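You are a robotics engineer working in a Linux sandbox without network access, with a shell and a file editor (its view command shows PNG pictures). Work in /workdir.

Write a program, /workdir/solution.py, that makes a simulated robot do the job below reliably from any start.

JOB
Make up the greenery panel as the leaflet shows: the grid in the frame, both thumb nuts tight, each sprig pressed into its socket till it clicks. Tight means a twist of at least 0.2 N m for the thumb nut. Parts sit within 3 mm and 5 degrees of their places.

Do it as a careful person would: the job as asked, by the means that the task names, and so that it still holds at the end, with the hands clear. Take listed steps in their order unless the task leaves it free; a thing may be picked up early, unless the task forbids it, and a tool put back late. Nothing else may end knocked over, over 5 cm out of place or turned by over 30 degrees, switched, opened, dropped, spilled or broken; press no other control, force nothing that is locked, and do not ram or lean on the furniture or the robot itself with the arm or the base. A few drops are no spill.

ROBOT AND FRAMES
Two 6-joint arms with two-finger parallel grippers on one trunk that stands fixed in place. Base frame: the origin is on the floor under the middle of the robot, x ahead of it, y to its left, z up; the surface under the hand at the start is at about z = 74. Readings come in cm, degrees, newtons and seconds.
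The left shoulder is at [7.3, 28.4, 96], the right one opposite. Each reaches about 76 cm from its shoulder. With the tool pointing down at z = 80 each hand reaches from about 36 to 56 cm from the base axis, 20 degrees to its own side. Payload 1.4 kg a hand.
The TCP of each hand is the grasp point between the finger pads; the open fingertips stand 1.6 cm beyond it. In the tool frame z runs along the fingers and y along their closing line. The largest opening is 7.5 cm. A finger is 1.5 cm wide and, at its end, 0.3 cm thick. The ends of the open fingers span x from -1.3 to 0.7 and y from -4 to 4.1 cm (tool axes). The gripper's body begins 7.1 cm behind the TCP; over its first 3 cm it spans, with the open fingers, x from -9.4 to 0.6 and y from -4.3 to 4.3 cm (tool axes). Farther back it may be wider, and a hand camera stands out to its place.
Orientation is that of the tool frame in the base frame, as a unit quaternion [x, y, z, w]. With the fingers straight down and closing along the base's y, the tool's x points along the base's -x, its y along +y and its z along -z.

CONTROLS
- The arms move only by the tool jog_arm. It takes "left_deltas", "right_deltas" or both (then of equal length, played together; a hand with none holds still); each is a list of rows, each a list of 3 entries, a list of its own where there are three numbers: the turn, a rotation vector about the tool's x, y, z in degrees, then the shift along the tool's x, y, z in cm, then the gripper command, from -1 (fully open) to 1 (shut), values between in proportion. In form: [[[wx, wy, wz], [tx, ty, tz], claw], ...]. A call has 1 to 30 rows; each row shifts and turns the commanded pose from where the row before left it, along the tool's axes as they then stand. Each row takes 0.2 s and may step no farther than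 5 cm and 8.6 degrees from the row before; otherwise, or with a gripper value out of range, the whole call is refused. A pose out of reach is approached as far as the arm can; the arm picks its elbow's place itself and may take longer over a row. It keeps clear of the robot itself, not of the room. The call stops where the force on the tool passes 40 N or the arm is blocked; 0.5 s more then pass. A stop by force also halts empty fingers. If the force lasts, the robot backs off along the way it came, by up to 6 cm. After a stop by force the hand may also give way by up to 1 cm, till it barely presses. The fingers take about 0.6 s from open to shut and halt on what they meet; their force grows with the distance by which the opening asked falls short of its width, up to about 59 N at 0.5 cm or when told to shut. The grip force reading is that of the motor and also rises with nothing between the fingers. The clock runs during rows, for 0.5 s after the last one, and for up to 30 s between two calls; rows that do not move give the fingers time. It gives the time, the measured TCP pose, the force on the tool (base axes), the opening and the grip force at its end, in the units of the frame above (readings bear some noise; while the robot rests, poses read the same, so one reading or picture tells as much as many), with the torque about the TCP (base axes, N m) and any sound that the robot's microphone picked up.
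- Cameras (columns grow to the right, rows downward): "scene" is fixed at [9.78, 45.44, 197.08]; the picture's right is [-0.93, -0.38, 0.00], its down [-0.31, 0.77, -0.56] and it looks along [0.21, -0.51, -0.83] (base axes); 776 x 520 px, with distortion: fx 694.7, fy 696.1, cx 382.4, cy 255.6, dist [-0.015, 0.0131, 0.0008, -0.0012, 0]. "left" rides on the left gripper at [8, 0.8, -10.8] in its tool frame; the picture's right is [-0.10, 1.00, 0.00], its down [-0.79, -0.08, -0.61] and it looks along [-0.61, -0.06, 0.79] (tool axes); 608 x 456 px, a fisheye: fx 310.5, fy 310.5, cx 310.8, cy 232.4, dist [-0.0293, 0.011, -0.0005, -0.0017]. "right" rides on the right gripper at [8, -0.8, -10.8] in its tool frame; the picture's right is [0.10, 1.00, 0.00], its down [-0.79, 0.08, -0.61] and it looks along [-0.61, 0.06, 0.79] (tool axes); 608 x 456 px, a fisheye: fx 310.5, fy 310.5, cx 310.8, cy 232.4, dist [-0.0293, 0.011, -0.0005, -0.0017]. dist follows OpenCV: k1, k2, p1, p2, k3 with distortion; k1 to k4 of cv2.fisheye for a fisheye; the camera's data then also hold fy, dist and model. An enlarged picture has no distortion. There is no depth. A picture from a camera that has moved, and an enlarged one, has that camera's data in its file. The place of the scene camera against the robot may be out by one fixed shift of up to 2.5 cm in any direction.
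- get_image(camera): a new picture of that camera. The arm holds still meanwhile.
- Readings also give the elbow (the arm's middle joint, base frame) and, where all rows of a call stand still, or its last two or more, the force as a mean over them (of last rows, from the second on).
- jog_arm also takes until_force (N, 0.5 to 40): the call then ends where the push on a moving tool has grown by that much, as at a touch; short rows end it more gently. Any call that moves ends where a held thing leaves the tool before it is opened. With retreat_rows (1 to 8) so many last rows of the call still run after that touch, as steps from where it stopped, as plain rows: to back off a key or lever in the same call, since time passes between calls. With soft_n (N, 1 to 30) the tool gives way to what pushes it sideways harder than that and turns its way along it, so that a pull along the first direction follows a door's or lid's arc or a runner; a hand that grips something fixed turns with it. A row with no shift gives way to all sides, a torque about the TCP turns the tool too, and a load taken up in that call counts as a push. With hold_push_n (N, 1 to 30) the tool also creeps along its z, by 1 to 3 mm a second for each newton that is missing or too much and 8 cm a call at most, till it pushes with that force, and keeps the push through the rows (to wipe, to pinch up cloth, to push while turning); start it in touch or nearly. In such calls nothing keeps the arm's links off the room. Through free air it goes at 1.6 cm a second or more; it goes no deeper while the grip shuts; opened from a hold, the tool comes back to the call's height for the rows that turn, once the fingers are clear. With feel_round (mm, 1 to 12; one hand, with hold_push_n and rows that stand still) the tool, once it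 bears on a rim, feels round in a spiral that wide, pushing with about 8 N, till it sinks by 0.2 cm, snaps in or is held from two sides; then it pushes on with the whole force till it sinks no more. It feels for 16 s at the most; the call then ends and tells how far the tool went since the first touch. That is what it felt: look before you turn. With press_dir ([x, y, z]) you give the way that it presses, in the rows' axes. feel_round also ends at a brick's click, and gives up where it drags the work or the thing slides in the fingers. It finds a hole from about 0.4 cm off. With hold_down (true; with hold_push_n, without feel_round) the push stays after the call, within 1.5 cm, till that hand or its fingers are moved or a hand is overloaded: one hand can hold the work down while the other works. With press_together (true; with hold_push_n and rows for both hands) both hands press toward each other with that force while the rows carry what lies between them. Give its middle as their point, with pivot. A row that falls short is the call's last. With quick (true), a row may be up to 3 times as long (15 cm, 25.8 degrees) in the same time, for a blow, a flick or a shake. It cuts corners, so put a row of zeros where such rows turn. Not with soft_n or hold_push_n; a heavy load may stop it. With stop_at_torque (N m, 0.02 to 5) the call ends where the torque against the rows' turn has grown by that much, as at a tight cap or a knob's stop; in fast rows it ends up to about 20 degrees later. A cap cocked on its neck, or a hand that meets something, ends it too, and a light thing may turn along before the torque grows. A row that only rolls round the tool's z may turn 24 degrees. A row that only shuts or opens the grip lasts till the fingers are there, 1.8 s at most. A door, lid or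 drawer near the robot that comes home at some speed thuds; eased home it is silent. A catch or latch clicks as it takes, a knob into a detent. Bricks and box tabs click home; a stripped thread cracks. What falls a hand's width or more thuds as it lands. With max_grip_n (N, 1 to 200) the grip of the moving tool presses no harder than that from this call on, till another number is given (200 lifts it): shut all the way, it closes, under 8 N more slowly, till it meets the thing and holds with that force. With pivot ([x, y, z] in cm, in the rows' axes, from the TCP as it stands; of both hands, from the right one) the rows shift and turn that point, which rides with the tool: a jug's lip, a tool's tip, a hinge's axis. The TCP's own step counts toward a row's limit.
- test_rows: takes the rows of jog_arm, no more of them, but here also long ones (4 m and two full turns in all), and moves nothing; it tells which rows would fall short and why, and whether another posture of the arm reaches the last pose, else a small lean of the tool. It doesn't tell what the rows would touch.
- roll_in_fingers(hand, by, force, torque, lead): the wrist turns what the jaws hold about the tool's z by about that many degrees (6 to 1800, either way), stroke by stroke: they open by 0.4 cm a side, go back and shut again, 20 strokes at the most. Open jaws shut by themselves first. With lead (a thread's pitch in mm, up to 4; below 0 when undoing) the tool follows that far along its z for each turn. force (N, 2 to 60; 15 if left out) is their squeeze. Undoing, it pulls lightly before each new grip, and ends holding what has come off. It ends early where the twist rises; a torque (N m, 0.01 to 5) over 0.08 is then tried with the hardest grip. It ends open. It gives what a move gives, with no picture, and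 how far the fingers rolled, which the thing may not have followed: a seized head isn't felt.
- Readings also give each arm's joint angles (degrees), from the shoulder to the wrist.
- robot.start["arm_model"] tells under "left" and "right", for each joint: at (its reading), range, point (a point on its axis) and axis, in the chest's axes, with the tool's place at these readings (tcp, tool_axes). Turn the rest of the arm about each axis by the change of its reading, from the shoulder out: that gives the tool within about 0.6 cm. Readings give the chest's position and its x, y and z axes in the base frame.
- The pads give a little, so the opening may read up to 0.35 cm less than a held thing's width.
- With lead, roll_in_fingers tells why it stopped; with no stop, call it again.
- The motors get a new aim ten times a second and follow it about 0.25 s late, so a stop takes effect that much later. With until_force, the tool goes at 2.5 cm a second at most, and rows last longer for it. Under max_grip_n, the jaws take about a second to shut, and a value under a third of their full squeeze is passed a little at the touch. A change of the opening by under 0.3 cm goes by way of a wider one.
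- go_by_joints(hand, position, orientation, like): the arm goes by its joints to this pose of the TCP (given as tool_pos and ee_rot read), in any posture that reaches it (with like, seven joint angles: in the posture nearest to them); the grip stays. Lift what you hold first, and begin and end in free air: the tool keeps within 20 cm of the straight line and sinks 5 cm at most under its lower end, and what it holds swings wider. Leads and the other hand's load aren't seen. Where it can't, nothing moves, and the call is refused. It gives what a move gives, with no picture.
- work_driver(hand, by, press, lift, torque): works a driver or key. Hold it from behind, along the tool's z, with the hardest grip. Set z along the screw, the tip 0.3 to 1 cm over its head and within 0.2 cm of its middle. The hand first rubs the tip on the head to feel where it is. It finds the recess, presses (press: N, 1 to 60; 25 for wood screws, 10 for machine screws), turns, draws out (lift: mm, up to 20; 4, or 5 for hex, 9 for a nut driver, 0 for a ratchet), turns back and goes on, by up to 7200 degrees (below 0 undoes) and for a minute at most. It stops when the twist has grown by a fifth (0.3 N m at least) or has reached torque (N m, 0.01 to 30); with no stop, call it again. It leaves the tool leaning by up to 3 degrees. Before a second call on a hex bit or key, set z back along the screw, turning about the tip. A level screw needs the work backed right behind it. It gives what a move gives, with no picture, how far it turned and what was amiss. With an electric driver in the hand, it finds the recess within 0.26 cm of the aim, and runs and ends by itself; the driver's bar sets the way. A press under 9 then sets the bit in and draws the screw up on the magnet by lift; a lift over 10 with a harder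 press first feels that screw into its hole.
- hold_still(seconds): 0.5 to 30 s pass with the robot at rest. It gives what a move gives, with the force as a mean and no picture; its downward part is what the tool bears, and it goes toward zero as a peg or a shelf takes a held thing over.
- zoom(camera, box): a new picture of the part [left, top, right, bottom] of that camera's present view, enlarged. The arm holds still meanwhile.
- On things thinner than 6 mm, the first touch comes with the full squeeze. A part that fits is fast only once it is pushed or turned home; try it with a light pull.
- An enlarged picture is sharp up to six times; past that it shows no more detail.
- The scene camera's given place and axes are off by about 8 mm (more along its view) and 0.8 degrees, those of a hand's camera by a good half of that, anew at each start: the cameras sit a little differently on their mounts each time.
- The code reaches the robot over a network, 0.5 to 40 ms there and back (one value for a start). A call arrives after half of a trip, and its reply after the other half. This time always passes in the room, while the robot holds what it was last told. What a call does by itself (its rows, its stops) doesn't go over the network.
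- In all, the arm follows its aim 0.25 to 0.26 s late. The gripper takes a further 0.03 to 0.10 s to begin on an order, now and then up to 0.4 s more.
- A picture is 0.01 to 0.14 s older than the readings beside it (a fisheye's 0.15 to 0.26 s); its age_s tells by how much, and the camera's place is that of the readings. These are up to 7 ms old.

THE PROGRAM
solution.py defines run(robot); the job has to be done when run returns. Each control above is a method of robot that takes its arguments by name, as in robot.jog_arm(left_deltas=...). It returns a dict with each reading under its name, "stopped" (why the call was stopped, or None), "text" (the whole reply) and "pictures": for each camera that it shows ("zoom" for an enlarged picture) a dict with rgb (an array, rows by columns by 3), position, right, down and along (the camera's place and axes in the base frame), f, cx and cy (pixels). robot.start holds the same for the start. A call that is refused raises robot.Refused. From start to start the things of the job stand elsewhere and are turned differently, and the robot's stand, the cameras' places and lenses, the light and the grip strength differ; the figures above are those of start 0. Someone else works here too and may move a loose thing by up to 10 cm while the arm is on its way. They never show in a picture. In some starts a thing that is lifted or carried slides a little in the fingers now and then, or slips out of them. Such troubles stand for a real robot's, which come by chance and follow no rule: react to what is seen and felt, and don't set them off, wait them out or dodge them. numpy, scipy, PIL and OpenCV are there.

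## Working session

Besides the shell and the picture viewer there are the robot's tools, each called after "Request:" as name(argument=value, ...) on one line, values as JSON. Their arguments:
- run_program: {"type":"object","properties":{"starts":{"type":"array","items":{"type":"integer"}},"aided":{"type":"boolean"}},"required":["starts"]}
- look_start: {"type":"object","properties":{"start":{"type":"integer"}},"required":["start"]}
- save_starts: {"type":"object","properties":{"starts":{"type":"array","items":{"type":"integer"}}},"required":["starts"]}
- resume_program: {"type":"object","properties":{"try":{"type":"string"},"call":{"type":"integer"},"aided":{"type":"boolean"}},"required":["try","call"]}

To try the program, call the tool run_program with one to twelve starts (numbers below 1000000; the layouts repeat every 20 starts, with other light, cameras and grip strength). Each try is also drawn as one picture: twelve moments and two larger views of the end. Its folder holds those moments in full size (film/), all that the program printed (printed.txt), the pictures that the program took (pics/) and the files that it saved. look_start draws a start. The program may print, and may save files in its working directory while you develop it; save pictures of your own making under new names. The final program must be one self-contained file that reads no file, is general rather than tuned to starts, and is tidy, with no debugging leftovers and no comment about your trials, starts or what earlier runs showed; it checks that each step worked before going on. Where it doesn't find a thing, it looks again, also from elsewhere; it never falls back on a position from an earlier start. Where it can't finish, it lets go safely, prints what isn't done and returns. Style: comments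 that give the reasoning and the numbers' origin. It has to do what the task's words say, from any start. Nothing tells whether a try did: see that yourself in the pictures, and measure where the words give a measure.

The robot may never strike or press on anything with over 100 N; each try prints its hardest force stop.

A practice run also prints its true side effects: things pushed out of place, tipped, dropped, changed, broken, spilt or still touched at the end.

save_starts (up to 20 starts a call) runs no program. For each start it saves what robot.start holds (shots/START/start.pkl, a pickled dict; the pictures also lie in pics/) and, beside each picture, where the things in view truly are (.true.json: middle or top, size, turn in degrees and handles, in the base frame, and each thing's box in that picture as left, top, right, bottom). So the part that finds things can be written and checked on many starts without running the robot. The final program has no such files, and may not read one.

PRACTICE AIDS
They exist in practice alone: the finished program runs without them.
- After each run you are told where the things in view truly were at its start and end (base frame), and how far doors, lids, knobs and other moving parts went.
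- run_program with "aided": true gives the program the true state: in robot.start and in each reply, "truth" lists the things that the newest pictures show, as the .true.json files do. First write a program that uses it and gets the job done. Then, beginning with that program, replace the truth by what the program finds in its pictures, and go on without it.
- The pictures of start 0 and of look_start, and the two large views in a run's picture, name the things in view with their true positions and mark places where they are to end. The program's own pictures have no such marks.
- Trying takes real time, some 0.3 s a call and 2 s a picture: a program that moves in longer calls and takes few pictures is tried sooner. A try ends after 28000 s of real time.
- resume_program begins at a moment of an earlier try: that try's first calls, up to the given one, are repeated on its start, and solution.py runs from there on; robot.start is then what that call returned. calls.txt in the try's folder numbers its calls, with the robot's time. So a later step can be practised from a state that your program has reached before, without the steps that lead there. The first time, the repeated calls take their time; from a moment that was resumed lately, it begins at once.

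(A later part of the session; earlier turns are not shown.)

```bash
cd /workdir; cat src/00_doc.py src/10_core.py src/20_parts.py src/30_kin.py src/40_pic.py
```

```text
"""Makes up the greenery panel: the grid in the frame, two thumb nuts, eleven sprigs.

1. Both hand cameras look over the table. The grid and the frame, whose sizes are known, serve
   to calibrate cameras and arms; colour and size tell the nuts and sprigs; all else goes into
   a height map that the hands keep clear of.
2. The grid is laid over the studs, and seen to lie on the back board.
3. Each nut is set on its stud, run down, and twisted till the torque shows that it is tight.
4. The sprigs go into the sockets that the leaflet gives them, colour by colour in its order.
   Each is pressed till its click is heard; a last look shows that all are still there.

Every part is measured again from close by just before it is gripped, and once more in the hand,
so it may have been moved or have slid. One that lies badly is laid down and gripped afresh; one
that has slipped out is looked for. Where a step cannot be done, the hand is emptied and drawn
back, and the steps that are left are printed.
"""

import itertools
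import re
from collections import namedtuple
from contextlib import suppress
from copy import copy
from functools import cached_property, partial

import cv2
import numpy as np
from scipy import ndimage
from scipy.optimize import least_squares
from scipy.spatial import KDTree
from scipy.spatial.transform import Rotation


class Trouble(Exception):
    """A step did not work out; the hand is empty or can safely let go."""


# ---------------------------------------------------------------------------
# Geometry (cm and degrees throughout; a pose is a 4 x 4 matrix)
# ---------------------------------------------------------------------------

ZERO, UP = np.zeros(3), np.array([0.0, 0.0, 1.0])


def norm(v):
    return np.linalg.norm(v, axis=-1)


def unit(v):
    v = np.asarray(v, float)
    return v / (norm(v)[..., None] + 1e-12)


def sind(angle):
    return np.sin(np.radians(angle))


def cosd(angle):
    return np.cos(np.radians(angle))


def atan2d(y, x):
    return np.degrees(np.arctan2(y, x))


def angle_between(a, b):
    return atan2d(norm(np.cross(a, b)), np.sum(a * b, -1))


def rot(vector):
    return Rotation.from_rotvec(vector, degrees=True).as_matrix()


def rotvec(matrix):
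    return Rotation.from_matrix(matrix).as_rotvec(degrees=True)


def about(axis, angle):
    """Rotation matrices about the x, y or z axis (0, 1, 2), for any array of angles."""
    i, j = (axis + 1) % 3, (axis + 2) % 3
    R = np.zeros(np.shape(angle) + (3, 3))
    R[..., axis, axis] = 1
    R[..., i, i] = R[..., j, j] = cosd(angle)
    R[..., j, i] = sind(angle)
    R[..., i, j] = -R[..., j, i]
    return R


def swing(a, b):
    """The smallest rotation that takes direction a to direction b."""
    return rot(unit(np.cross(a, b) + [1e-9, 0, 0]) * angle_between(a, b))


def pose(R, p):
    T = np.zeros(np.broadcast_shapes(np.shape(R)[:-2], np.shape(p)[:-1]) + (4, 4))
    T[..., :3, :3], T[..., :3, 3], T[..., 3, 3] = R, p, 1
    return T


def shift(p):
    return pose(np.eye(3), p)


def flat_pose(x, y, yaw, z):
    return pose(about(2, yaw), [x, y, z])


def raised(T, height):
    return shift(height * UP) @ T


def yaw_of(T):
    return atan2d(T[..., 1, 0], T[..., 0, 0])


def inv(T):
    Rt = np.swapaxes(T[..., :3, :3], -1, -2)
    return pose(Rt, -(Rt @ T[..., :3, 3:])[..., 0])


def apply(T, points):
    """Points carried by one pose, or (n x 3) points by each of several poses."""
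    if T.ndim == 2:
        return np.asarray(points, float) @ T[:3, :3].T + T[:3, 3]
    return np.asarray(points, float) @ np.swapaxes(T[..., :3, :3], -1, -2) + T[..., None, :3, 3]


def nudge(T, x):
    """T turned by x[:3] and shifted by x[3:6] in its own axes."""
    return T @ pose(rot(x[:3]), x[3:6])


def lattice(*axes):
    """All combinations of the given values, one per row."""
    return np.stack(np.meshgrid(*axes, indexing="ij"), -1).reshape(-1, len(axes)).astype(float)


# ---------------------------------------------------------------------------
# The parts. Sizes were measured in enlarged pictures; each origin is the
# middle of the part's underside, with x along its long side.
# ---------------------------------------------------------------------------

TABLE = 74.0                       # height of the work surface, as the task gives it

FRAME_OUTER = (14.5, 9.78)         # half length and half width
FRAME_INNER = (13.0, 8.26)
FRAME_RIM, FRAME_FLOOR = 2.08, 0.9  # heights of the rim and of the back board

PITCH, ROW = 6.8, 5.89             # the sockets form equilateral triangles
GRID_BORDER = (12.6, 7.9)          # middle lines of the outer bars
BAR = 0.31                         # width and height of a bar
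SOCKET_RADIUS, SOCKET_TOP = 0.65, 1.77
STUD_X = 11.22                     # the eyes and the studs lie on the long middle line
STUD_RADIUS, STUD_TOP = 0.29, 2.7
EYE_RADIUS, EYE_TOP = 0.85, 0.8
NECK_RADIUS, BORE_RADIUS = 0.76, 0.315     # of a nut
NUT_REST = 58                      # its tilt when it lies on the rims of its head and its neck
STEM_RADIUS, STEM_LENGTH = 0.28, 1.2
COLLAR_RADIUS, COLLAR_LENGTH = 0.63, 1.0
SPRIG_HEIGHT = 3.85                # from the stem's tip to the middle of the head
SPRIG_REST = 57                    # its tilt when it lies on its head and the stem's tip
FLATNESS = np.array([1, 1, 0.83])  # a head is a flattened ball

# Nuts and sprigs have their origin in the middle of the head and z pointing away from the foot.
# Each kind: its colour, how many there are, the head's radius, and its middle over the foot.
Kind = namedtuple("Kind", "name colour count radius height")
NUT = Kind("thumb nut", "yellow", 2, 1.25, 1.4)
WHITE = Kind("white sprig", "white", 1, 2.17, SPRIG_HEIGHT)
YELLOW = Kind("yellow sprig", "yellow", 4, 2.35, SPRIG_HEIGHT)
PURPLE = Kind("purple sprig", "purple", 2, 2.17, SPRIG_HEIGHT)
BOXWOOD = Kind("boxwood sprig", "boxwood", 4, 2.25, SPRIG_HEIGHT)

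# The leaflet's steps 4 to 7 with the sockets of its view from above. The pattern is the
# same after half a turn, so it does not matter which way round the grid lies.
PLANTING = {
    WHITE: [(0, 0)],
    YELLOW: [(PITCH, 0), (-PITCH, 0), (PITCH / 2, ROW), (-PITCH / 2, -ROW)],
    PURPLE: [(-PITCH / 2, ROW), (PITCH / 2, -ROW)],
    BOXWOOD: [(1.5 * PITCH, ROW), (1.5 * PITCH, -ROW), (-1.5 * PITCH, ROW), (-1.5 * PITCH, -ROW)],
}
SOCKETS = np.array([socket for sockets in PLANTING.values() for socket in sockets], float)


# ---------------------------------------------------------------------------
# Arm kinematics. Lengths and ranges are those of robot.start["arm_model"].
# ---------------------------------------------------------------------------

SIDE = {"left": -1, "right": 1}    # the two arms' joints 1, 5 and 6 count in opposite senses
UPPER_ARM, FOREARM, WRIST, CRANK = 26.40, 25.22, 7.40, 13.76
WRIST_TO_TCP = np.array([4.40, 0.0, 16.63])
# The elbow is straight at CRANK degrees. It is kept 22 degrees from there, as the lever by which
# joint friction shows as a force on the tool goes to nothing in a straight arm.
JOINT_LOW = np.array([-148.0, -88.0, 36.0, -88.0, 2.0, -118.0])
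JOINT_HIGH = np.array([173.0, 118.0, 175.0, 88.0, 178.0, 118.0])
# The robot's own base plate, which reaches over the table's edge: its corners and its top.
PLATE_LOW, PLATE_HIGH, PLATE_TOP = (-9.0, -44.0), (16.0, 44.0), 86.0


def shoulder(hand):
    return np.array([6.0, -30.0 * SIDE[hand], 96.0])


def forward(hand, q):
    """TCP poses for joint angles (... x 6)."""
    q, side = np.asarray(q, float), SIDE[hand]
    links = np.cumsum(q[..., 1:4], -1) - [0, CRANK, 0]
    lengths = np.array([UPPER_ARM, FOREARM, WRIST])
    radius, heading = 2.0 + sind(links) @ lengths, side * q[..., 0]
    wrist = np.stack([radius * cosd(heading), radius * sind(heading), cosd(links) @ lengths], -1)
    R = (about(2, heading) @ about(1, links[..., 2])
         @ about(0, side * (q[..., 4] - 90)) @ about(2, side * q[..., 5]))
    return pose(R, shoulder(hand) + wrist + R @ WRIST_TO_TCP)


def inverse(hand, T):
    """Joint angles for TCP poses; the elbow comes out straight where a pose is too far."""
    R, side = T[..., :3, :3], SIDE[hand]
    wrist = T[..., :3, 3] - R @ WRIST_TO_TCP - shoulder(hand)
    heading = atan2d(wrist[..., 1], wrist[..., 0])
    local = about(2, -heading) @ R
    pitch = atan2d(local[..., 0, 2], local[..., 2, 2]) % 360
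    lean = -np.degrees(np.arcsin(np.clip(local[..., 1, 2], -1, 1)))
    roll = atan2d(local[..., 1, 0], local[..., 1, 1])
    r = norm(wrist[..., :2]) - 2.0 - WRIST * sind(pitch)
    z = wrist[..., 2] - WRIST * cosd(pitch)
    cosine = np.clip((r * r + z * z - UPPER_ARM ** 2 - FOREARM ** 2) / (2 * UPPER_ARM * FOREARM), -1, 1)
    bend = np.degrees(np.arccos(cosine))
    upper = atan2d(r, z) - atan2d(FOREARM * sind(bend), UPPER_ARM + FOREARM * cosine)
    elbow = bend + CRANK
    return np.stack([side * heading, upper, elbow, pitch - upper - elbow, 90 + side * lean, side * roll], -1)


def joint_margin(q):
    return np.minimum(q - JOINT_LOW, JOINT_HIGH - q).min(-1)


def hand_axes(heading, lean):
    """Fingers that close along a level line and lean from straight down toward the heading.

    The camera is on the side away from the heading, so a lean brings it lower.
    """
    return about(2, heading) @ about(1, 180.0 - np.asarray(lean))


def nominal_mount(hand):
    """The hand camera's pose in the tool frame, as the task gives it."""
    side = SIDE[hand]
    along = unit([-0.609, 0.060 * side, 0.791])
    down = unit(np.cross(along, [0.0975 * side, 0.995, 0.0]))
    return pose(np.column_stack([np.cross(down, along), down, along]), [8.0, -0.8 * side, -10.8])


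class ArmErrors:
    """How an arm truly stands for given motor readings.

    The numbers are the joints' offsets, their sag under the arm's weight, the turn and shift
    of the arm's foot, the turn of the camera about the fingertips, a scale, and a shift of the
    hand on the wrist. Fitted to views of the grid and the frame they bring the readings' error
    from degrees and centimetres down to about 0.2 degrees and 0.1 cm. SPREAD is the size to be
    expected of each.
    """
    SPREAD = np.array([1, 1, 1, 3, 2, 2, 0.5, 0.5, 0.6, 0.4, 0.5, 0.6, 0.3, 0.5, 0.5, 0.4, 0.2, 0.3, 0.1, 0.002,
                       0.15, 0.1, 0.05])

    def __init__(self, hand):
        self.hand = hand
        self.values = np.zeros(len(self.SPREAD))
        self.mount_at_tips = nominal_mount(hand)

    def tool(self, q, values=None):
        x = self.values if values is None else values
        links = np.cumsum(q[..., 1:4], -1) - [0, CRANK, 0]
        upper, fore, tool = np.moveaxis(sind(links), -1, 0)
        # Each joint sags with the level reach of the links beyond it.
        levers = np.stack([1.3 * upper + fore + 0.3 * tool, fore + 0.3 * tool, tool,
                           cosd(q[..., 4]) * cosd(links[..., 2])], -1)
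        bent = q + x[:6]
        bent[..., 1:5] += x[6:10] * levers
        foot = shoulder(self.hand)
        T = pose(rot(x[10:13]), x[13:16]) @ shift(-foot) @ forward(self.hand, bent) @ shift(x[20:23])
        T[..., :3, 3] = foot + T[..., :3, 3] * (1 + x[19])
        return T

    def mount(self, values=None):
        x = self.values if values is None else values
        return pose(rot(x[16:19]), Fingers.TIP) @ shift(-Fingers.TIP) @ self.mount_at_tips

    def reading(self, T):
        """The pose to command so that the tool truly stands at T."""
        aim = T
        for _ in range(3):
            q = inverse(self.hand, aim)
            aim = forward(self.hand, q) @ inv(self.tool(q)) @ T
        return aim


# ---------------------------------------------------------------------------
# Pictures and colours
# ---------------------------------------------------------------------------

def log_colour(rgb):
    """log(R/G), log(B/G) and log brightness; shade changes only the last of them."""
    logs = np.log(rgb + 4.0)       # the 4 calms the grain of nearly black pixels
    return np.stack([logs[..., 0] - logs[..., 1], logs[..., 2] - logs[..., 1], logs[..., 1]], -1)


def table_colour(rgb):
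    """The table is the bluest large thing in view; its colour takes out a camera's cast."""
    colours = log_colour(cv2.GaussianBlur(rgb.astype(np.float32), (0, 0), 1.0)).reshape(-1, 3)
    colours = colours[(colours[:, 2] > 3.6) & (np.abs(colours[:, 1]) < 0.3)]
    blueness = colours[:, 1] - colours[:, 0]
    return np.median(colours[blueness > np.percentile(blueness, 97) - 0.12], 0)


def above(value, limit, width):
    """A soft 'value > limit', from 0 to 1."""
    return np.clip(0.5 + (value - limit) / width, 0.0, 1.0)


def likeness(colours, name):
    """How much colours, taken relative to the table's, look like the named material (0 to 1).

    Typical (red, blue) values: hand and grid (0.16, -0.15), white flower and paper
    (0.16, -0.26), wood (0.38, -0.54), yellow grass and brass (0.35, -1.3), boxwood
    (-0.25, -0.9), purple (0.45, 0.5). The limits lie halfway between neighbours.
    """
    red, blue, light = np.moveaxis(colours, -1, 0)
    if name == "table":
        return above(blue - red, -0.17, 0.1) * above(0.2, np.hypot(red, blue), 0.06)
    if name == "hand":
        return above(0.14, np.hypot(red - 0.16, blue + 0.15), 0.1) * above(-0.1, light, 0.3)
    if name == "wood":
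        return above(red, 0.26, 0.1) * above(-0.27, blue, 0.1) * above(blue, -0.85, 0.15)
    if name == "yellow":
        return above(-0.82, blue, 0.2) * above(red, 0.15, 0.1) * above(0.65, red, 0.1)
    if name == "boxwood":
        return above(-0.25, blue, 0.15) * above(0.29, np.abs(red + 0.26), 0.1)
    if name == "stem":             # light thrown back by wood moves it from (-0.2, -0.4) to (0.1, -1.0)
        return above(-0.19, red + 0.45 * blue, 0.1) * above(0.2, red, 0.1)
    if name == "purple":
        return above(red + blue, 0.33, 0.2) * above(blue, -0.05, 0.1)
    if name == "white":
        return above(0.11, np.abs(red - 0.16), 0.06) * above(0.17, np.abs(blue + 0.31), 0.06)
    raise ValueError(name)


def sample(image, uv):
    """The image's values at pixel positions (... x 2), interpolated."""
    flat = np.clip(uv, -1e4, 1e4, dtype=np.float32).reshape(-1, 2)
    count = len(flat)
    flat = np.pad(flat, ((0, 1000 - count % 1000), (0, 0))).reshape(-1, 1000, 2)
    values = cv2.remap(image, flat, None, cv2.INTER_LINEAR, borderMode=cv2.BORDER_REPLICATE)
    return values.reshape((-1,) + image.shape[2:])[:count].reshape(uv.shape[:-1] + image.shape[2:])


def finger_corners(side, gap):
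    """Corners of one finger's plate in the tool frame: straight toward the camera, slanted behind."""
    outline = [(0.7, 1.6, 0.3), (-0.45, 1.6, 0.3), (-4.3, -3.0, 1.0), (-7.0, -6.5, 1.6), (0.7, -6.5, 2.3)]
    return np.array([(x, side * (gap / 2 + y), z) for x, z, thick in outline for y in (0, thick)])


HAND_BODY = lattice([-11.5, 0.9], [-5.0, 5.0], [-6.3, -10.5])


class Picture:
    """A picture with its lens; T is the camera's pose as well as it is known."""

    def __init__(self, data, tint, arm=None):
        self.rgb, self.tint, self.arm = data["rgb"], tint, arm
        self.size = np.array(self.rgb.shape[1::-1])
        self.focal = np.array([data["f"], data.get("fy", data["f"])])
        self.centre = np.array([data["cx"], data["cy"]]) - 0.5    # given from the pixels' corners
        self.model, self.dist = data.get("model"), data.get("dist")
        axes = np.column_stack([data["right"], data["down"], data["along"]])
        self.stand = pose(Rotation.from_matrix(axes).as_matrix(), data["position"])
        if arm:
            self.q, self.gap = arm.q, arm.gap

    @property
    def T(self):
        return self.arm.errors.tool(self.q) @ self.arm.errors.mount() if self.arm else self.stand

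    def pixels(self, P):
        """Pixel positions of points given in the camera's axes."""
        k = self.dist
        if self.model == "fisheye":
            r = np.hypot(P[..., 0], P[..., 1]) + 1e-9
            theta = np.arctan2(r, P[..., 2])
            xy = P[..., :2] * (theta * self.fisheye_gain(theta) / r)[..., None]
        else:
            xy = P[..., :2] / np.maximum(P[..., 2:], 1e-2)
            if self.model:
                x, y = xy[..., 0], xy[..., 1]
                r2 = np.minimum(x * x + y * y, 1.0)
                gain = 1 + r2 * (k[0] + r2 * (k[1] + r2 * k[4]))
                xy = np.stack([x * gain + 2 * k[2] * x * y + k[3] * (r2 + 2 * x * x),
                               y * gain + k[2] * (r2 + 2 * y * y) + 2 * k[3] * x * y], -1)
        return xy * self.focal + self.centre

    def fisheye_gain(self, theta):
        k, t2 = self.dist, np.minimum(theta, 1.4) ** 2
        return 1 + t2 * (k[0] + t2 * (k[1] + t2 * (k[2] + t2 * k[3])))

    def rays(self, uv):
        """Unit lines of sight, in the camera's axes, through pixel positions."""
        xy = (np.asarray(uv, float) - self.centre) / self.focal
        if self.model == "fisheye":
            r = theta = norm(xy)[..., None] + 1e-9
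            for _ in range(5):
                theta = r / self.fisheye_gain(theta)
            return np.concatenate([xy / r * np.sin(theta), np.cos(theta)], -1)
        ray = np.concatenate([xy, np.ones_like(xy[..., :1])], -1)
        for _ in range(3 if self.model else 0):
            ray[..., :2] += xy - (self.pixels(ray) - self.centre) / self.focal
        return unit(ray)

    def project(self, points):
        return self.pixels(apply(inv(self.T), points))

    def on_plane(self, uv, z):
        T = self.T
        ray = self.rays(uv) @ T[:3, :3].T
        return T[:3, 3] + ray * ((z - T[2, 3]) / ray[..., 2:])

    @cached_property
    def smooth(self):
        return cv2.GaussianBlur(self.rgb.astype(np.float32), (0, 0), 0.8 if self.model else 1.3)

    def mask(self, name):
        return likeness(log_colour(self.smooth) - self.tint, name).astype(np.float32)

    @cached_property
    def clear(self):
        """1 where the picture shows the room, 0 at its border and on the camera's own hand."""
        clear = np.zeros(self.size[::-1], np.uint8)
        clear[2:-2, 2:-2] = 1
        if self.model == "fisheye":      # its corners are black
            clear &= cv2.circle(np.zeros_like(clear), tuple(self.centre.astype(int).tolist()), 332, 1, -1)
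        if self.arm:
            to_camera = inv(self.arm.errors.mount())
            for corners in (finger_corners(1, self.gap), finger_corners(-1, self.gap), HAND_BODY):
                for triangle in itertools.combinations(apply(to_camera, corners), 3):
                    rim = np.linspace(triangle, np.roll(triangle, -1, 0), 4, False, axis=1).reshape(-1, 3)
                    cv2.fillPoly(clear, [np.clip(self.pixels(rim), -3e4, 3e4).astype(np.int32)], 0)
        return clear.astype(np.float32)

    def without(self, things, margin=0.2):
        """The same picture, with the things' heads counted as out of view."""
        pic = copy(self)
        pic.clear = self.clear.copy()
        for thing in things:
            radius = (thing.kind.radius + margin) * self.focal[0] / norm(thing.centre - self.T[:3, 3])
            centre = np.clip(self.project(thing.centre), -1e4, 1e4)
            cv2.circle(pic.clear, centre.astype(int).tolist(), int(radius) + 2, 0, -1)
        return pic

    def sees(self, uv):
        return sample(self.clear, uv) > 0.99
```

```bash
cd /workdir; cat src/85_handle.py
```

```text
# ---------------------------------------------------------------------------
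# Handling nuts and sprigs
# ---------------------------------------------------------------------------

# How each is handled: where its head's middle lies in the tool frame, the jaws' opening before
# the grip, how far the hand hovers from it, the tilts at which it may be left on the table, and
# the hand's leans for fitting it. Only from 20 degrees on does the camera see a sprig's stem.
Manner = namedtuple("Manner", "hold opening hover rests leans best_lean")
NUT_MANNER = Manner(np.array([0.05, 0, 0.85]), 3.6, 2.5, (0, 20, NUT_REST, 90, 110), range(-36, 50, 12), 12)
SPRIG_MANNER = Manner(np.array([-0.3, 0, 0.3]), 5.6, 4.5, (SPRIG_REST, 66, 90, 100, 136), range(20, 70, 8), 28)
PINCH = np.array([0.0, 0.0, 1.0])  # the middle of the fingertips' flat ends, in the tool frame
SQUEEZE = 40                       # N; neither part is harmed, and a ball turns less in a firm grip
REGRIP = 7                         # the cost of laying a thing down and taking it again

# A way to take a thing; grip is the hand's pose in the thing's frame.
Plan = namedtuple("Plan", "cost arm thing grip")


def manner(kind):
    return NUT_MANNER if kind == NUT else SPRIG_MANNER


def grips(kind, leans, sides):
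    """Hand poses round a thing in its own frame, a row of all headings for each lean and sideways tilt."""
    lean, side, heading = lattice(leans, [0] if kind == NUT else sides, HEADINGS).T.reshape(3, -1, len(HEADINGS))
    R = about(2, heading) @ about(0, side) @ hand_axes(0, lean)
    return pose(R, -R @ manner(kind).hold)


def lean_of(poses):
    return atan2d(-poses[..., 2, 0], -poses[..., 2, 2])


def awkwardness(kind, poses):
    """A cost for hand poses on an upright thing that stray from the best lean or tilt sideways."""
    return np.abs(lean_of(poses) - manner(kind).best_lean) / 16 + 5 * np.abs(poses[..., 2, 1])


def backed(T, distance):
    """Tool poses drawn back as steeply upward as the fingers can slide past what lies between them."""
    return shift(distance * unit(UP - T[..., 2:3, 1] * T[..., :3, 1])) @ T


def resting_height(kind, tilt):
    """How high the head's middle is when a thing at this tilt touches the table."""
    if kind == NUT:
        head, foot_radius = 0.6 * abs(cosd(tilt)) + kind.radius * sind(tilt), NECK_RADIUS
    else:
        head, foot_radius = WHITE.radius, STEM_RADIUS
    return max(head, kind.height * cosd(tilt) + foot_radius * sind(tilt))


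def least_tilt(kind, grips):
    """How nearly upright a thing in these grips can be laid down. At the table the hand can lean from -26 to 50."""
    rests, lean = np.array([*manner(kind).rests, 180]), lean_of(grips)
    return rests[np.searchsorted(rests, np.abs(lean - np.clip(lean, -26, 50)))] - rests[0]


class Handler(Cell):
    held = in_hand = None          # the nut or sprig in the busy hand, and its pose in the tool frame
    lost = None                    # one that has just left the fingers

    # -- Finding ------------------------------------------------------------

    def recognise(self, pics, thing, within, least=LIKELY):
        """Put a thing where the pictures show one of its kind that no other accounts for."""
        others = [other.centre for other in self.things if other is not thing]
        low, high = np.clip(thing.centre[:2] + [[-within], [within]], WORK_LOW, WORK_HIGH)
        found = []
        for score, place in find_heads(pics, thing.kind, low, high + 0.1, self.planted, self.twins(thing)):
            score -= 0.15 * (self.room.top(place) > TABLE + 3)     # there stands other work, in like colours
            if score > least and all(norm(place - other) > 2.8 for other in others):
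                found.append((score - 0.02 * min(norm(place - thing.centre), 8), place))
        if found:
            thing.centre = max(found, key=lambda candidate: candidate[0])[1]
        return bool(found)

    def search(self, thing):
        """Look for a thing all over the table. Where the two cameras disagree, one of them has to be sure."""
        pics = self.look_round()
        witnesses = [(pics, LIKELY)] + [([pic for pic in pics if pic.arm is arm], CERTAIN) for arm in self.arms]
        if not any(self.recognise(some, thing, np.inf, least) for some, least in witnesses):
            self.things.remove(thing)
            raise Trouble(f"a {thing.kind.name} is nowhere to be seen")

    def locate(self, arm, thing):
        """Measure a loose thing's place and axis in close views; False if it was elsewhere."""
        expected = thing.centre
        views = ((pic, arm.zoom(expected, 6)) for pic in self.views(arm, expected, 19, 4, (0, 15, 30, 45)))
        pics, zooms = [], []
        for pic, zoom in views:
            pics, zooms = [*pics, pic], [*zooms, zoom]
            if len(pics) > 1 and self.recognise(pics, thing, 13):
                break
        else:
            self.search(thing)
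            return False
        for other in self.things:      # someone may have moved a neighbour, by up to 10 cm
            if not other.fitted and 0 < norm(other.centre - thing.centre) < 16:
                if head_scores(pics, other.kind, other.centre[None])[0] < 0.2:
                    self.recognise(pics, other, 11, CERTAIN)
        if norm((thing.centre - expected)[:2]) > 2.2:
            log('MOVED', expected, thing.centre)
            if thing.kind != NUT and any(np.abs(apply(inv(self.frame.T), thing.centre)[:2]) > FRAME_INNER):
                self.halt(arm, thing)
            return False
        measure = self.measure_nut if thing.kind == NUT else partial(self.measure_sprig, thing)
        fit = measure(zooms, thing.centre)
        # A fallen or unclear one has to be seen from more sides.
        if fit.T[2, 2] < cosd(10) or fit.support < (0.8 if thing.kind == NUT else 0.6):
            fit = measure(zooms + [zoom for _, zoom in views], fit.T[:3, 3])
        thing.centre, thing.axis = fit.T[:3, 3], UP if fit.T[2, 2] > cosd(10) else fit.T[:3, 2]
        if thing.kind != NUT and thing.centre[2] < TABLE + 2.7 and abs(thing.axis[2] - cosd(SPRIG_REST)) < 0.15:
            thing.axis = sind(SPRIG_REST) * unit(thing.axis * [1, 1, 0]) + cosd(SPRIG_REST) * UP
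        log('located', thing.kind.name, thing.centre, thing.axis, fit.support)
        return fit.support > 0.35

    def halt(self, arm, thing):
        """Watch a sprig that has moved. If it is rolling, stop it between the fingers: by itself it hardly slows."""
        G = grips(thing.kind, (10, 28, 46), [0]).reshape(-1, 4, 4)
        speed = ZERO
        for _ in range(6):
            poses = shift(thing.centre + 4 * speed) @ G       # about 4 s pass till the fingers can close there
            cost = self.cost(arm, raised(poses, 6), FULL_GAP, thing) + norm(norm((G - arm.T)[:, :3, :3]))
            cost += np.minimum(self.cost(arm, poses, FULL_GAP, thing), 4)
            if cost.min() > 10:
                return
            self.travel(arm, raised(poses[cost.argmin()], 6))
            sightings = [self.spot(arm, thing), self.spot(arm, thing)]
            if None in sightings:
                return
            (before, then), (place, now) = sightings
            speed = (place - before) / (now - then)
            log('speed', speed, place)
            if norm(speed) < 0.12:
                return
            T = shift(place + 2 * speed) @ G[cost.argmin()]
            if norm((T - arm.T)[:2, 3]) < 4 and self.cost(arm, T[None], FULL_GAP, thing)[0] < 6:
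                arm.follow([raised(T, 4), T])
                arm.shut(SQUEEZE)
                log('HALTED', arm.gap)
                thing.centre, speed = apply(arm.T, SPRIG_MANNER.hold), ZERO
                self.set_free(arm, thing.kind)

    def spot(self, arm, thing):
        """Where a sprig is if it lies on the table, and the time; None if the camera does not show it."""
        arm.pause(3)
        pic = arm.look()
        if not self.recognise([pic], thing, 9):
            return None
        guess = shift(pic.on_plane(pic.project(thing.centre), TABLE + WHITE.radius))
        return fit_near([pic], Head(thing.kind), guess, (0, 0), 1, 0, (0.9, 0.6, 0.5)).T[:3, 3], arm.reply["time_s"]

    @staticmethod
    def measure_nut(zooms, centre):
        """The best fit of a nut in any of the ways in which it can rest."""
        fits = []
        for tilt, heading in [(0, 0), (180, 0), *lattice([NUT_REST, 90], HEADINGS[::3])]:
            fit = fit_near(zooms, Nut, pose(about(2, heading) @ about(1, tilt), centre), (0, 0), 1, 1, (1.0, 0.6))
            fit = fit_near(zooms, Nut, fit.T, (10, 0), 1, 1, (0.5, 0.4, 0.3))
            # The views disagree by up to 0.15 cm, so each of them judges it by itself.
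            verdicts = [fit_near([zoom], Nut, fit.T, (2, 0), 0.15, 0.15, (0.4, 0.2, 0.2)).support for zoom in zooms]
            fit.support = np.mean(verdicts)
            fits.append(fit)
        return max(fits, key=lambda fit: fit.support + 0.02 * fit.T[2, 2])

    def measure_sprig(self, thing, zooms, centre):
        kind, alone = thing.kind, [zoom.without(self.twins(thing)) for zoom in zooms]
        head = fit_near(alone, Head(kind), shift(centre), (0, 0), 1, 1, (1.2, 0.8, 0.6))
        centre = head.T[:3, 3]
        scores = stem_scores([zoom.without(self.planted) for zoom in zooms], kind, centre) + 0.05 * DIRECTIONS[:, 2]
        log('stem', scores[0], scores.max(), DIRECTIONS[scores.argmax()])
        scores[0] = max(scores[0], 0) + 0.35      # most stand upright, and the holder hides the stem
        scores[centre[2] - kind.height * DIRECTIONS[:, 2] < TABLE - 0.8] = -np.inf
        axis = DIRECTIONS[scores.argmax()]
        if axis[2] > cosd(10):
            return head
        head = fit_near(alone, Head(kind), pose(swing(UP, axis), centre), (0, 0), 1, 1, (0.8, 0.6))
        stem = fit_stem(zooms, kind, head.T[:3, 3], scores)
        log('stem fit', stem.count, stem.support, stem.T[:3, 2], stem.x[3:])
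        return stem if stem.support > 0.4 and stem.count > 30 else head

    # -- Choosing a grip ----------------------------------------------------

    def grip_cost(self, arm, poses, thing):
        """The cost of hand poses on a thing, with the way to and from them."""
        how = manner(thing.kind)
        return np.maximum(*(self.cost(arm, backed(poses, d), how.opening, thing) for d in (0, how.hover / 2)))

    def fitting_cost(self, arm, poses, thing, foot):
        """The cost of hand poses that hold a thing with its foot on a stud or socket."""
        sunk, leans = raised(poses, 0 if thing.kind == NUT else -STEM_LENGTH), manner(thing.kind).leans
        beyond = np.abs(lean_of(poses) - np.clip(lean_of(poses), leans[0] - 4, leans[-1] + 4))
        return (self.grip_cost(arm, sunk, thing) + 6 * self.hidden(arm, poses, foot)
                + awkwardness(thing.kind, poses) + beyond)

    def plan(self, thing, foot):
        """The best way to take a thing whose foot is to go to a point.

        Where no grip suits both ends, one is chosen from which it can be laid down more handily.
        """
        how, goal, plans = manner(thing.kind), shift(foot + thing.kind.height * UP), []
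        G = grips(thing.kind, how.leans, np.arange(-45, 50, 15))
        for arm in self.arms:
            cost = self.grip_cost(arm, thing.T @ G, thing) + self.hidden(arm, thing.T @ G, thing.centre)
            able = np.isfinite(cost.min(1))
            if able.any():
                cost[able] += self.fitting_cost(arm, goal @ G[able], thing, foot).min(1)[:, None]
                plans.append(Plan(cost.min(), arm, thing, G.reshape(-1, 4, 4)[cost.argmin()]))
        # Only the very fingertips get at a sprig that has fallen between planted ones.
        for side, hold, price in ((30, how.hold, REGRIP), (45, PINCH, REGRIP + 4)):
            G = grips(thing.kind, np.arange(-150, 210, 12), np.arange(-side, side + 1, 15)) @ shift(how.hold - hold)
            for arm in self.arms if all(plan.cost > price for plan in plans) else ():
                cost = (self.grip_cost(arm, thing.T @ G, thing) + awkwardness(thing.kind, G) / 4
                        + least_tilt(thing.kind, G) / 25 + price)
                plans.append(Plan(cost.min(), arm, thing, G.reshape(-1, 4, 4)[cost.argmin()]))
        return min(plans, key=lambda plan: (plan.cost + (plan.arm is not self.busy),
                                            norm(thing.centre - shoulder(plan.arm.hand))))

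    # -- Taking, carrying and laying down -----------------------------------

    def fetch(self, kind, foot):
        """End with a thing of this kind in a hand that can bring its foot to the point."""
        loose = [thing for thing in self.things if thing.kind == kind and not thing.fitted]
        if self.lost in loose:     # it may be rolling away
            loose, self.lost = [self.lost], None
        if not loose:
            loose = [Thing(kind, foot)]
            self.things += loose
            self.search(*loose)
        plan = min((self.plan(thing, foot) for thing in loose), key=lambda plan: plan.cost)
        for _ in range(5):
            self.pick_up(plan, foot)
            if self.is_mated(foot) or self.fitting_pose(foot)[0] < 12:
                return
            self.lay_down()
            plan = self.plan(plan.thing, foot)
        raise Trouble(f"no good grip on a {kind.name} was found")

    def pick_up(self, plan, foot):
        thing = plan.thing
        for _ in range(8):
            arm = plan.arm
            self.study(arm)
            found = self.locate(arm, thing)
            plan = self.plan(thing, foot)
            log('plan', plan.cost, plan.arm.hand, -plan.grip[2, :3])
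            if found and np.isinf(plan.cost):
                raise Trouble(f"a {thing.kind.name} is out of reach")
            neighbour = found and self.in_the_way(plan)
            if neighbour:
                log('ASIDE', neighbour.kind.name, neighbour.centre)
                self.pick_up(self.plan(neighbour, foot), foot)
                self.lay_down()
            elif found and plan.arm is arm and self.take(plan):
                if not self.is_mated(foot):     # one that has fallen into its place would lift the panel
                    arm.move_by(3 * self.way_out(thing), 0.7)
                    self.inspect()
                return
        raise Trouble(f"a {thing.kind.name} could not be gripped")

    def way_out(self, thing):
        """The direction in which to lift a thing: straight up, unless it lies under the heads of fitted sprigs."""
        ways = DIRECTIONS[DIRECTIONS[:, 2] > 0.45]
        paths, cost = thing.centre + np.linspace(0.5, 3, 6)[:, None, None] * ways, -0.5 * ways[:, 2]
        for other in self.things:
            overlap = other.kind.radius + thing.kind.radius - norm(paths - other.centre)
            cost += other.fitted * np.maximum(overlap, 0).mean(0)
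        return ways[cost.argmin()]

    def in_the_way(self, plan):
        """A standing sprig that the hand or a lower thing would brush: toppled, it may roll off the table."""
        thing = plan.thing
        hand = apply(thing.T @ plan.grip, hand_points(plan.arm.hand, manner(thing.kind).opening)[0])
        for other in self.things:
            if not other.fitted and other.kind != NUT and other.centre[2] > max(thing.centre[2] + 0.8, TABLE + 3):
                gaps = [norm(centre - other.centre) - radius - 0.4 for centre, radius in thing.balls()]
                if min(*gaps, norm(hand - other.centre).min()) < other.kind.radius + 0.3:
                    return other
        return None

    def take(self, plan):
        """Grip a thing; False if it is no longer where it was seen."""
        arm, thing, how = plan.arm, plan.thing, manner(plan.thing.kind)
        shape, reaches = (Nut, (0.6, 0.3, 0.2)) if thing.kind == NUT else (Head(thing.kind), (0.9, 0.6, 0.5))
        arm.set_gap(how.opening)
        self.travel(arm, backed(thing.T @ plan.grip, how.hover))
        for hovering in (True, False):     # a look from just above it, and one when it is between the fingers
            zoom = arm.zoom(thing.centre, 4.5).without(self.twins(thing))
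            fit = fit_near([zoom], shape, thing.T, (0, 0), 0.25, 0.15, reaches)
            log('take', fit.support, fit.x[3:])
            if fit.support > 0.35:
                thing.centre = fit.T[:3, 3]
            elif hovering:         # if only its background hides it, it will show from another side
                self.blocked.append(thing.T @ plan.grip)
                return False
            T = thing.T @ plan.grip
            T = raised(T, max(0, TABLE + 0.2 - apply(T, hand_points(arm.hand, how.opening)[0])[:, 2].min()))
            if not (arm.settle(T) if self.clearance(arm, T, how.opening, thing) > 0.5 else arm.feel_to(T)):
                self.blocked.append(T)
                arm.move(backed(T, how.hover))
                return False
        arm.clicked = False
        arm.shut(SQUEEZE)
        log('gap', arm.gap, apply(inv(arm.T), thing.centre))
        if arm.gap < 1.3 * thing.kind.radius:
            self.release(arm, how)
            return False
        self.things.remove(thing)
        self.held, self.in_hand = thing, inv(arm.T) @ thing.T
        self.in_hand[1, 3] = 0     # the jaws centre it
        return True

    def release(self, arm, how):
        """Open the jaws and draw the hand back; what it held is noted where it is left."""
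        if self.held:
            T = arm.T @ self.in_hand
            self.held.centre, self.held.axis = T[:3, 3], T[:3, 2]
            self.things.append(self.held)
            self.held = None
        arm.set_gap(how.opening)
        arm.move(backed(arm.T, how.hover))

    def check_grip(self):
        if self.busy.gap < 1.3 * self.held.kind.radius:
            raise Trouble(f"a {self.held.kind.name} slipped out of the fingers")

    def inspect(self):
        """Measure how the held thing lies in the hand, as it may have slid; gives the picture."""
        self.check_grip()
        arm, kind, T = self.busy, self.held.kind, self.busy.T
        pic = arm.zoom(apply(T @ self.in_hand, -1.4 * UP), kind.radius + 2.3)

        def fit_in_hand(shape, spread, reaches, turn=0):
            H = pose(about(1, turn) @ self.in_hand[:3, :3], self.in_hand[:3, 3])
            fit = Fit([pic], shape, lambda x: T @ pose(rot(x[:3]) @ H[:3, :3], H[:3, 3] + x[3:]), spread, reaches)
            log(' inhand', fit.count, fit.support, fit.x)
            return fit

        if kind == NUT:
            fit = fit_in_hand(Nut, [1, 6, 0, 0.2, 0.1, 0.2], (0.6, 0.3, 0.2, 0.12))
            others = (fit_in_hand(Nut, [1, 12, 0, 0.4, 0.1, 0.4], (1.2, 0.6, 0.3, 0.2, 0.12), turn)
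                      for turn in range(-180, 180, 15))
        else:
            head = fit_in_hand(Head(kind), [0, 0, 0, 0.3, 0.01, 0.3], (0.9, 0.6, 0.5))
            if head.support > 0.3:
                self.in_hand = inv(T) @ head.T
            # The leaves leave the head's middle in doubt by 0.1 cm, which must not be taken for a tilt.
            fit = fit_in_hand(Stem(kind), [4, 2, 4, 0.12, 0.06, 0.12], (0.5, 0.4, 0.25, 0.15, 0.1))
            centre = apply(T, self.in_hand[:3, 3])
            others = (fit_stem([pic], kind, centre, stem_scores([pic], kind, centre) + 0.1 * DIRECTIONS @ axis)
                      for axis in [fit.T[:3, 2]])
        if fit.support < (0.75 if kind == NUT else 0.55):      # it is not as it seemed: look for it all round
            other = max(others, key=lambda other: other.support)
            log(' OTHER', other.count, other.support, angle_between(other.T[:3, 2], fit.T[:3, 2]))
            if other.support > fit.support + 0.1 and other.count > fit.count:
                fit = other
        if fit.support > 0.4 and fit.count >= 12:
            self.in_hand = inv(T) @ fit.T
        return pic

    def upright(self, R, foot):
        """The hand pose nearest to the axes R that stands the held thing upright on a point."""
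        R = swing(R @ self.in_hand[:3, 2], UP) @ R
        return pose(R, foot - R @ apply(self.in_hand, -self.held.kind.height * UP))

    def fitting_pose(self, foot):
        """The cheapest hand pose that stands the held thing on a stud or socket, after its cost."""
        poses = pose(about(2, HEADINGS), foot) @ self.upright(self.busy.T[:3, :3], ZERO)
        cost = self.fitting_cost(self.busy, poses, self.held, foot) - self.busy.margin(poses) / 50
        return cost.min(), poses[cost.argmin()]

    def carry(self, goal):
        kind = self.held.kind
        self.travel(self.busy, goal, apply(self.in_hand, [-kind.height * UP, *kind.radius * DIRECTIONS[::100]]))
        self.check_grip()

    def held_foot(self):
        return apply(self.busy.T @ self.in_hand, -self.held.kind.height * UP)

    def is_mated(self, target):
        """Whether the held thing stands on a stud or in a socket; beside one, its foot is 0.9 cm or more off."""
        offset = self.held_foot() - target
        return norm(offset[:2]) < 0.55 and offset[2] < 0 and (self.busy.T @ self.in_hand)[2, 2] > cosd(15)

    def mate(self, target, find, depth):
        """Bring the held thing's foot onto a stud or into a socket, till it has sunk by depth.

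        That needs it within 0.2 cm, so find(picture, target) measures the target in the same
        picture as the thing. Gives the target as last measured.
        """
        arm = self.busy
        if self.is_mated(target):
            return target
        self.carry(raised(self.fitting_pose(target)[1], 1))
        for width in (2, 3, 4, 3, 4):
            target = find(self.inspect(), target)
            T = self.upright(arm.T[:3, :3], target)
            if self.fitting_cost(arm, T[None], self.held, target)[0] > 20:
                raise Trouble(f"the {self.held.kind.name} has turned in the fingers")
            sight = unit(target - (T @ arm.errors.mount())[:3, 3])
            T = shift(-0.06 * unit(sight * [1, 1, 0])) @ T      # as it lands it skids away from the camera
            arm.settle(raised(T, 0.55))
            arm.ease_down(raised(T, -0.9), 7)
            log(' sunk', (arm.T - T)[:3, 3], arm.value('wrist_force'))
            height = arm.T[2, 3] - T[2, 3]
            if height > -depth:
                arm.feel_round(width)
                log(' felt', (arm.T - T)[:3, 3], arm.value('wrist_force'))
            self.check_grip()
            if T[2, 3] - arm.T[2, 3] > depth or arm.clicked:
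                return target
            # If it met the rim early, its foot is farther from the camera than it seemed. 0.1 cm is the hand's give.
            self.in_hand[:3, 3] += np.clip((height + 0.1) / -sight[2], -0.4, 0.4) * sight @ T[:3, :3]
            log(' RIM', height)
            arm.move_by(1.6 * UP)
            arm.pause()
        raise Trouble(f"the {self.held.kind.name} does not go into place")

    def free_spots(self, arm):
        """Places on the table with room all round that are handy for the arm, 4 cm or more apart."""
        spots, space = self.room.cells[::4, ::4].reshape(-1, 3), self.room.elbow_room[::4, ::4].ravel()
        for other in self.things:
            space = np.minimum(space, norm(spots[:, :2] - other.centre[:2]) - other.kind.radius)
        merit = (np.minimum(space, 8) - np.maximum(np.abs(norm((spots - shoulder(arm.hand))[:, :2]) - 38) - 8, 0) / 3
                 - norm(spots - self.grid.T[:3, 3]) / 30)
        for _ in range(5):
            best = merit.argmax()
            yield spots[best], space[best]
            merit[norm(spots - spots[best]) < 3.9] = -np.inf

    def lay_down(self):
        """Lay the held thing on a free part of the table, so that it is easy to take again.

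        A sprig that rests on its stem can only roll round the tip, within 6.5 cm of that.
        """
        arm, thing, how = self.busy, self.held, manner(self.held.kind)
        on_panel = raised(self.grid.T, STUD_TOP + thing.kind.height) @ grips(thing.kind, [28], [0])
        handicaps = {taker: min(self.cost(taker, on_panel, how.opening).min(), 3) for taker in self.arms}
        turns, options = about(2, HEADINGS[::2]), []
        for (spot, space), tilt in itertools.product(self.free_spots(arm), how.rests):
            overhang = thing.kind.height * sind(tilt) if tilt < 90 else 0
            lying = pose(turns, spot) @ pose(about(1, tilt), [overhang, 0, resting_height(thing.kind, tilt)])
            poses = lying[:, None] @ pose(turns, ZERO) @ inv(self.in_hand)
            next_grips = lying @ grips(thing.kind, [tilt - 26], [0])[0, len(HEADINGS) // 2]
            again = np.min([self.grip_cost(taker, next_grips, thing) + more for taker, more in handicaps.items()], 0)
            cost = (self.grip_cost(arm, poses, thing) + tilt / 6 + 3 * np.abs(poses[..., 2, 1])
                    + np.minimum(again, 8)[:, None] + 2 * max(7 - space, 0))
            options.append((cost.min(), poses.reshape(-1, 4, 4)[cost.argmin()]))
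        cost, T = min(options, key=lambda option: option[0])
        log('lay', cost, (T @ self.in_hand)[:3, 3], (T @ self.in_hand)[:3, 2])
        if np.isinf(cost):
            raise Trouble(f"there is no place to lay the {thing.kind.name} down")
        self.carry(raised(T, 2.3))     # clear of the table even if its stem points down unseen
        arm.feel_to(raised(T, 0.8))
        arm.ease_down(raised(T, -0.7), 4)
        self.set_free(arm, thing.kind)

    def set_free(self, arm, kind):
        """Let go of a thing on the table; the barely opened fingers first stop any rolling."""
        for play in (0.6, 2.6):
            arm.set_gap(2 * kind.radius + play)
        self.release(arm, manner(kind)._replace(opening=arm.gap))
```

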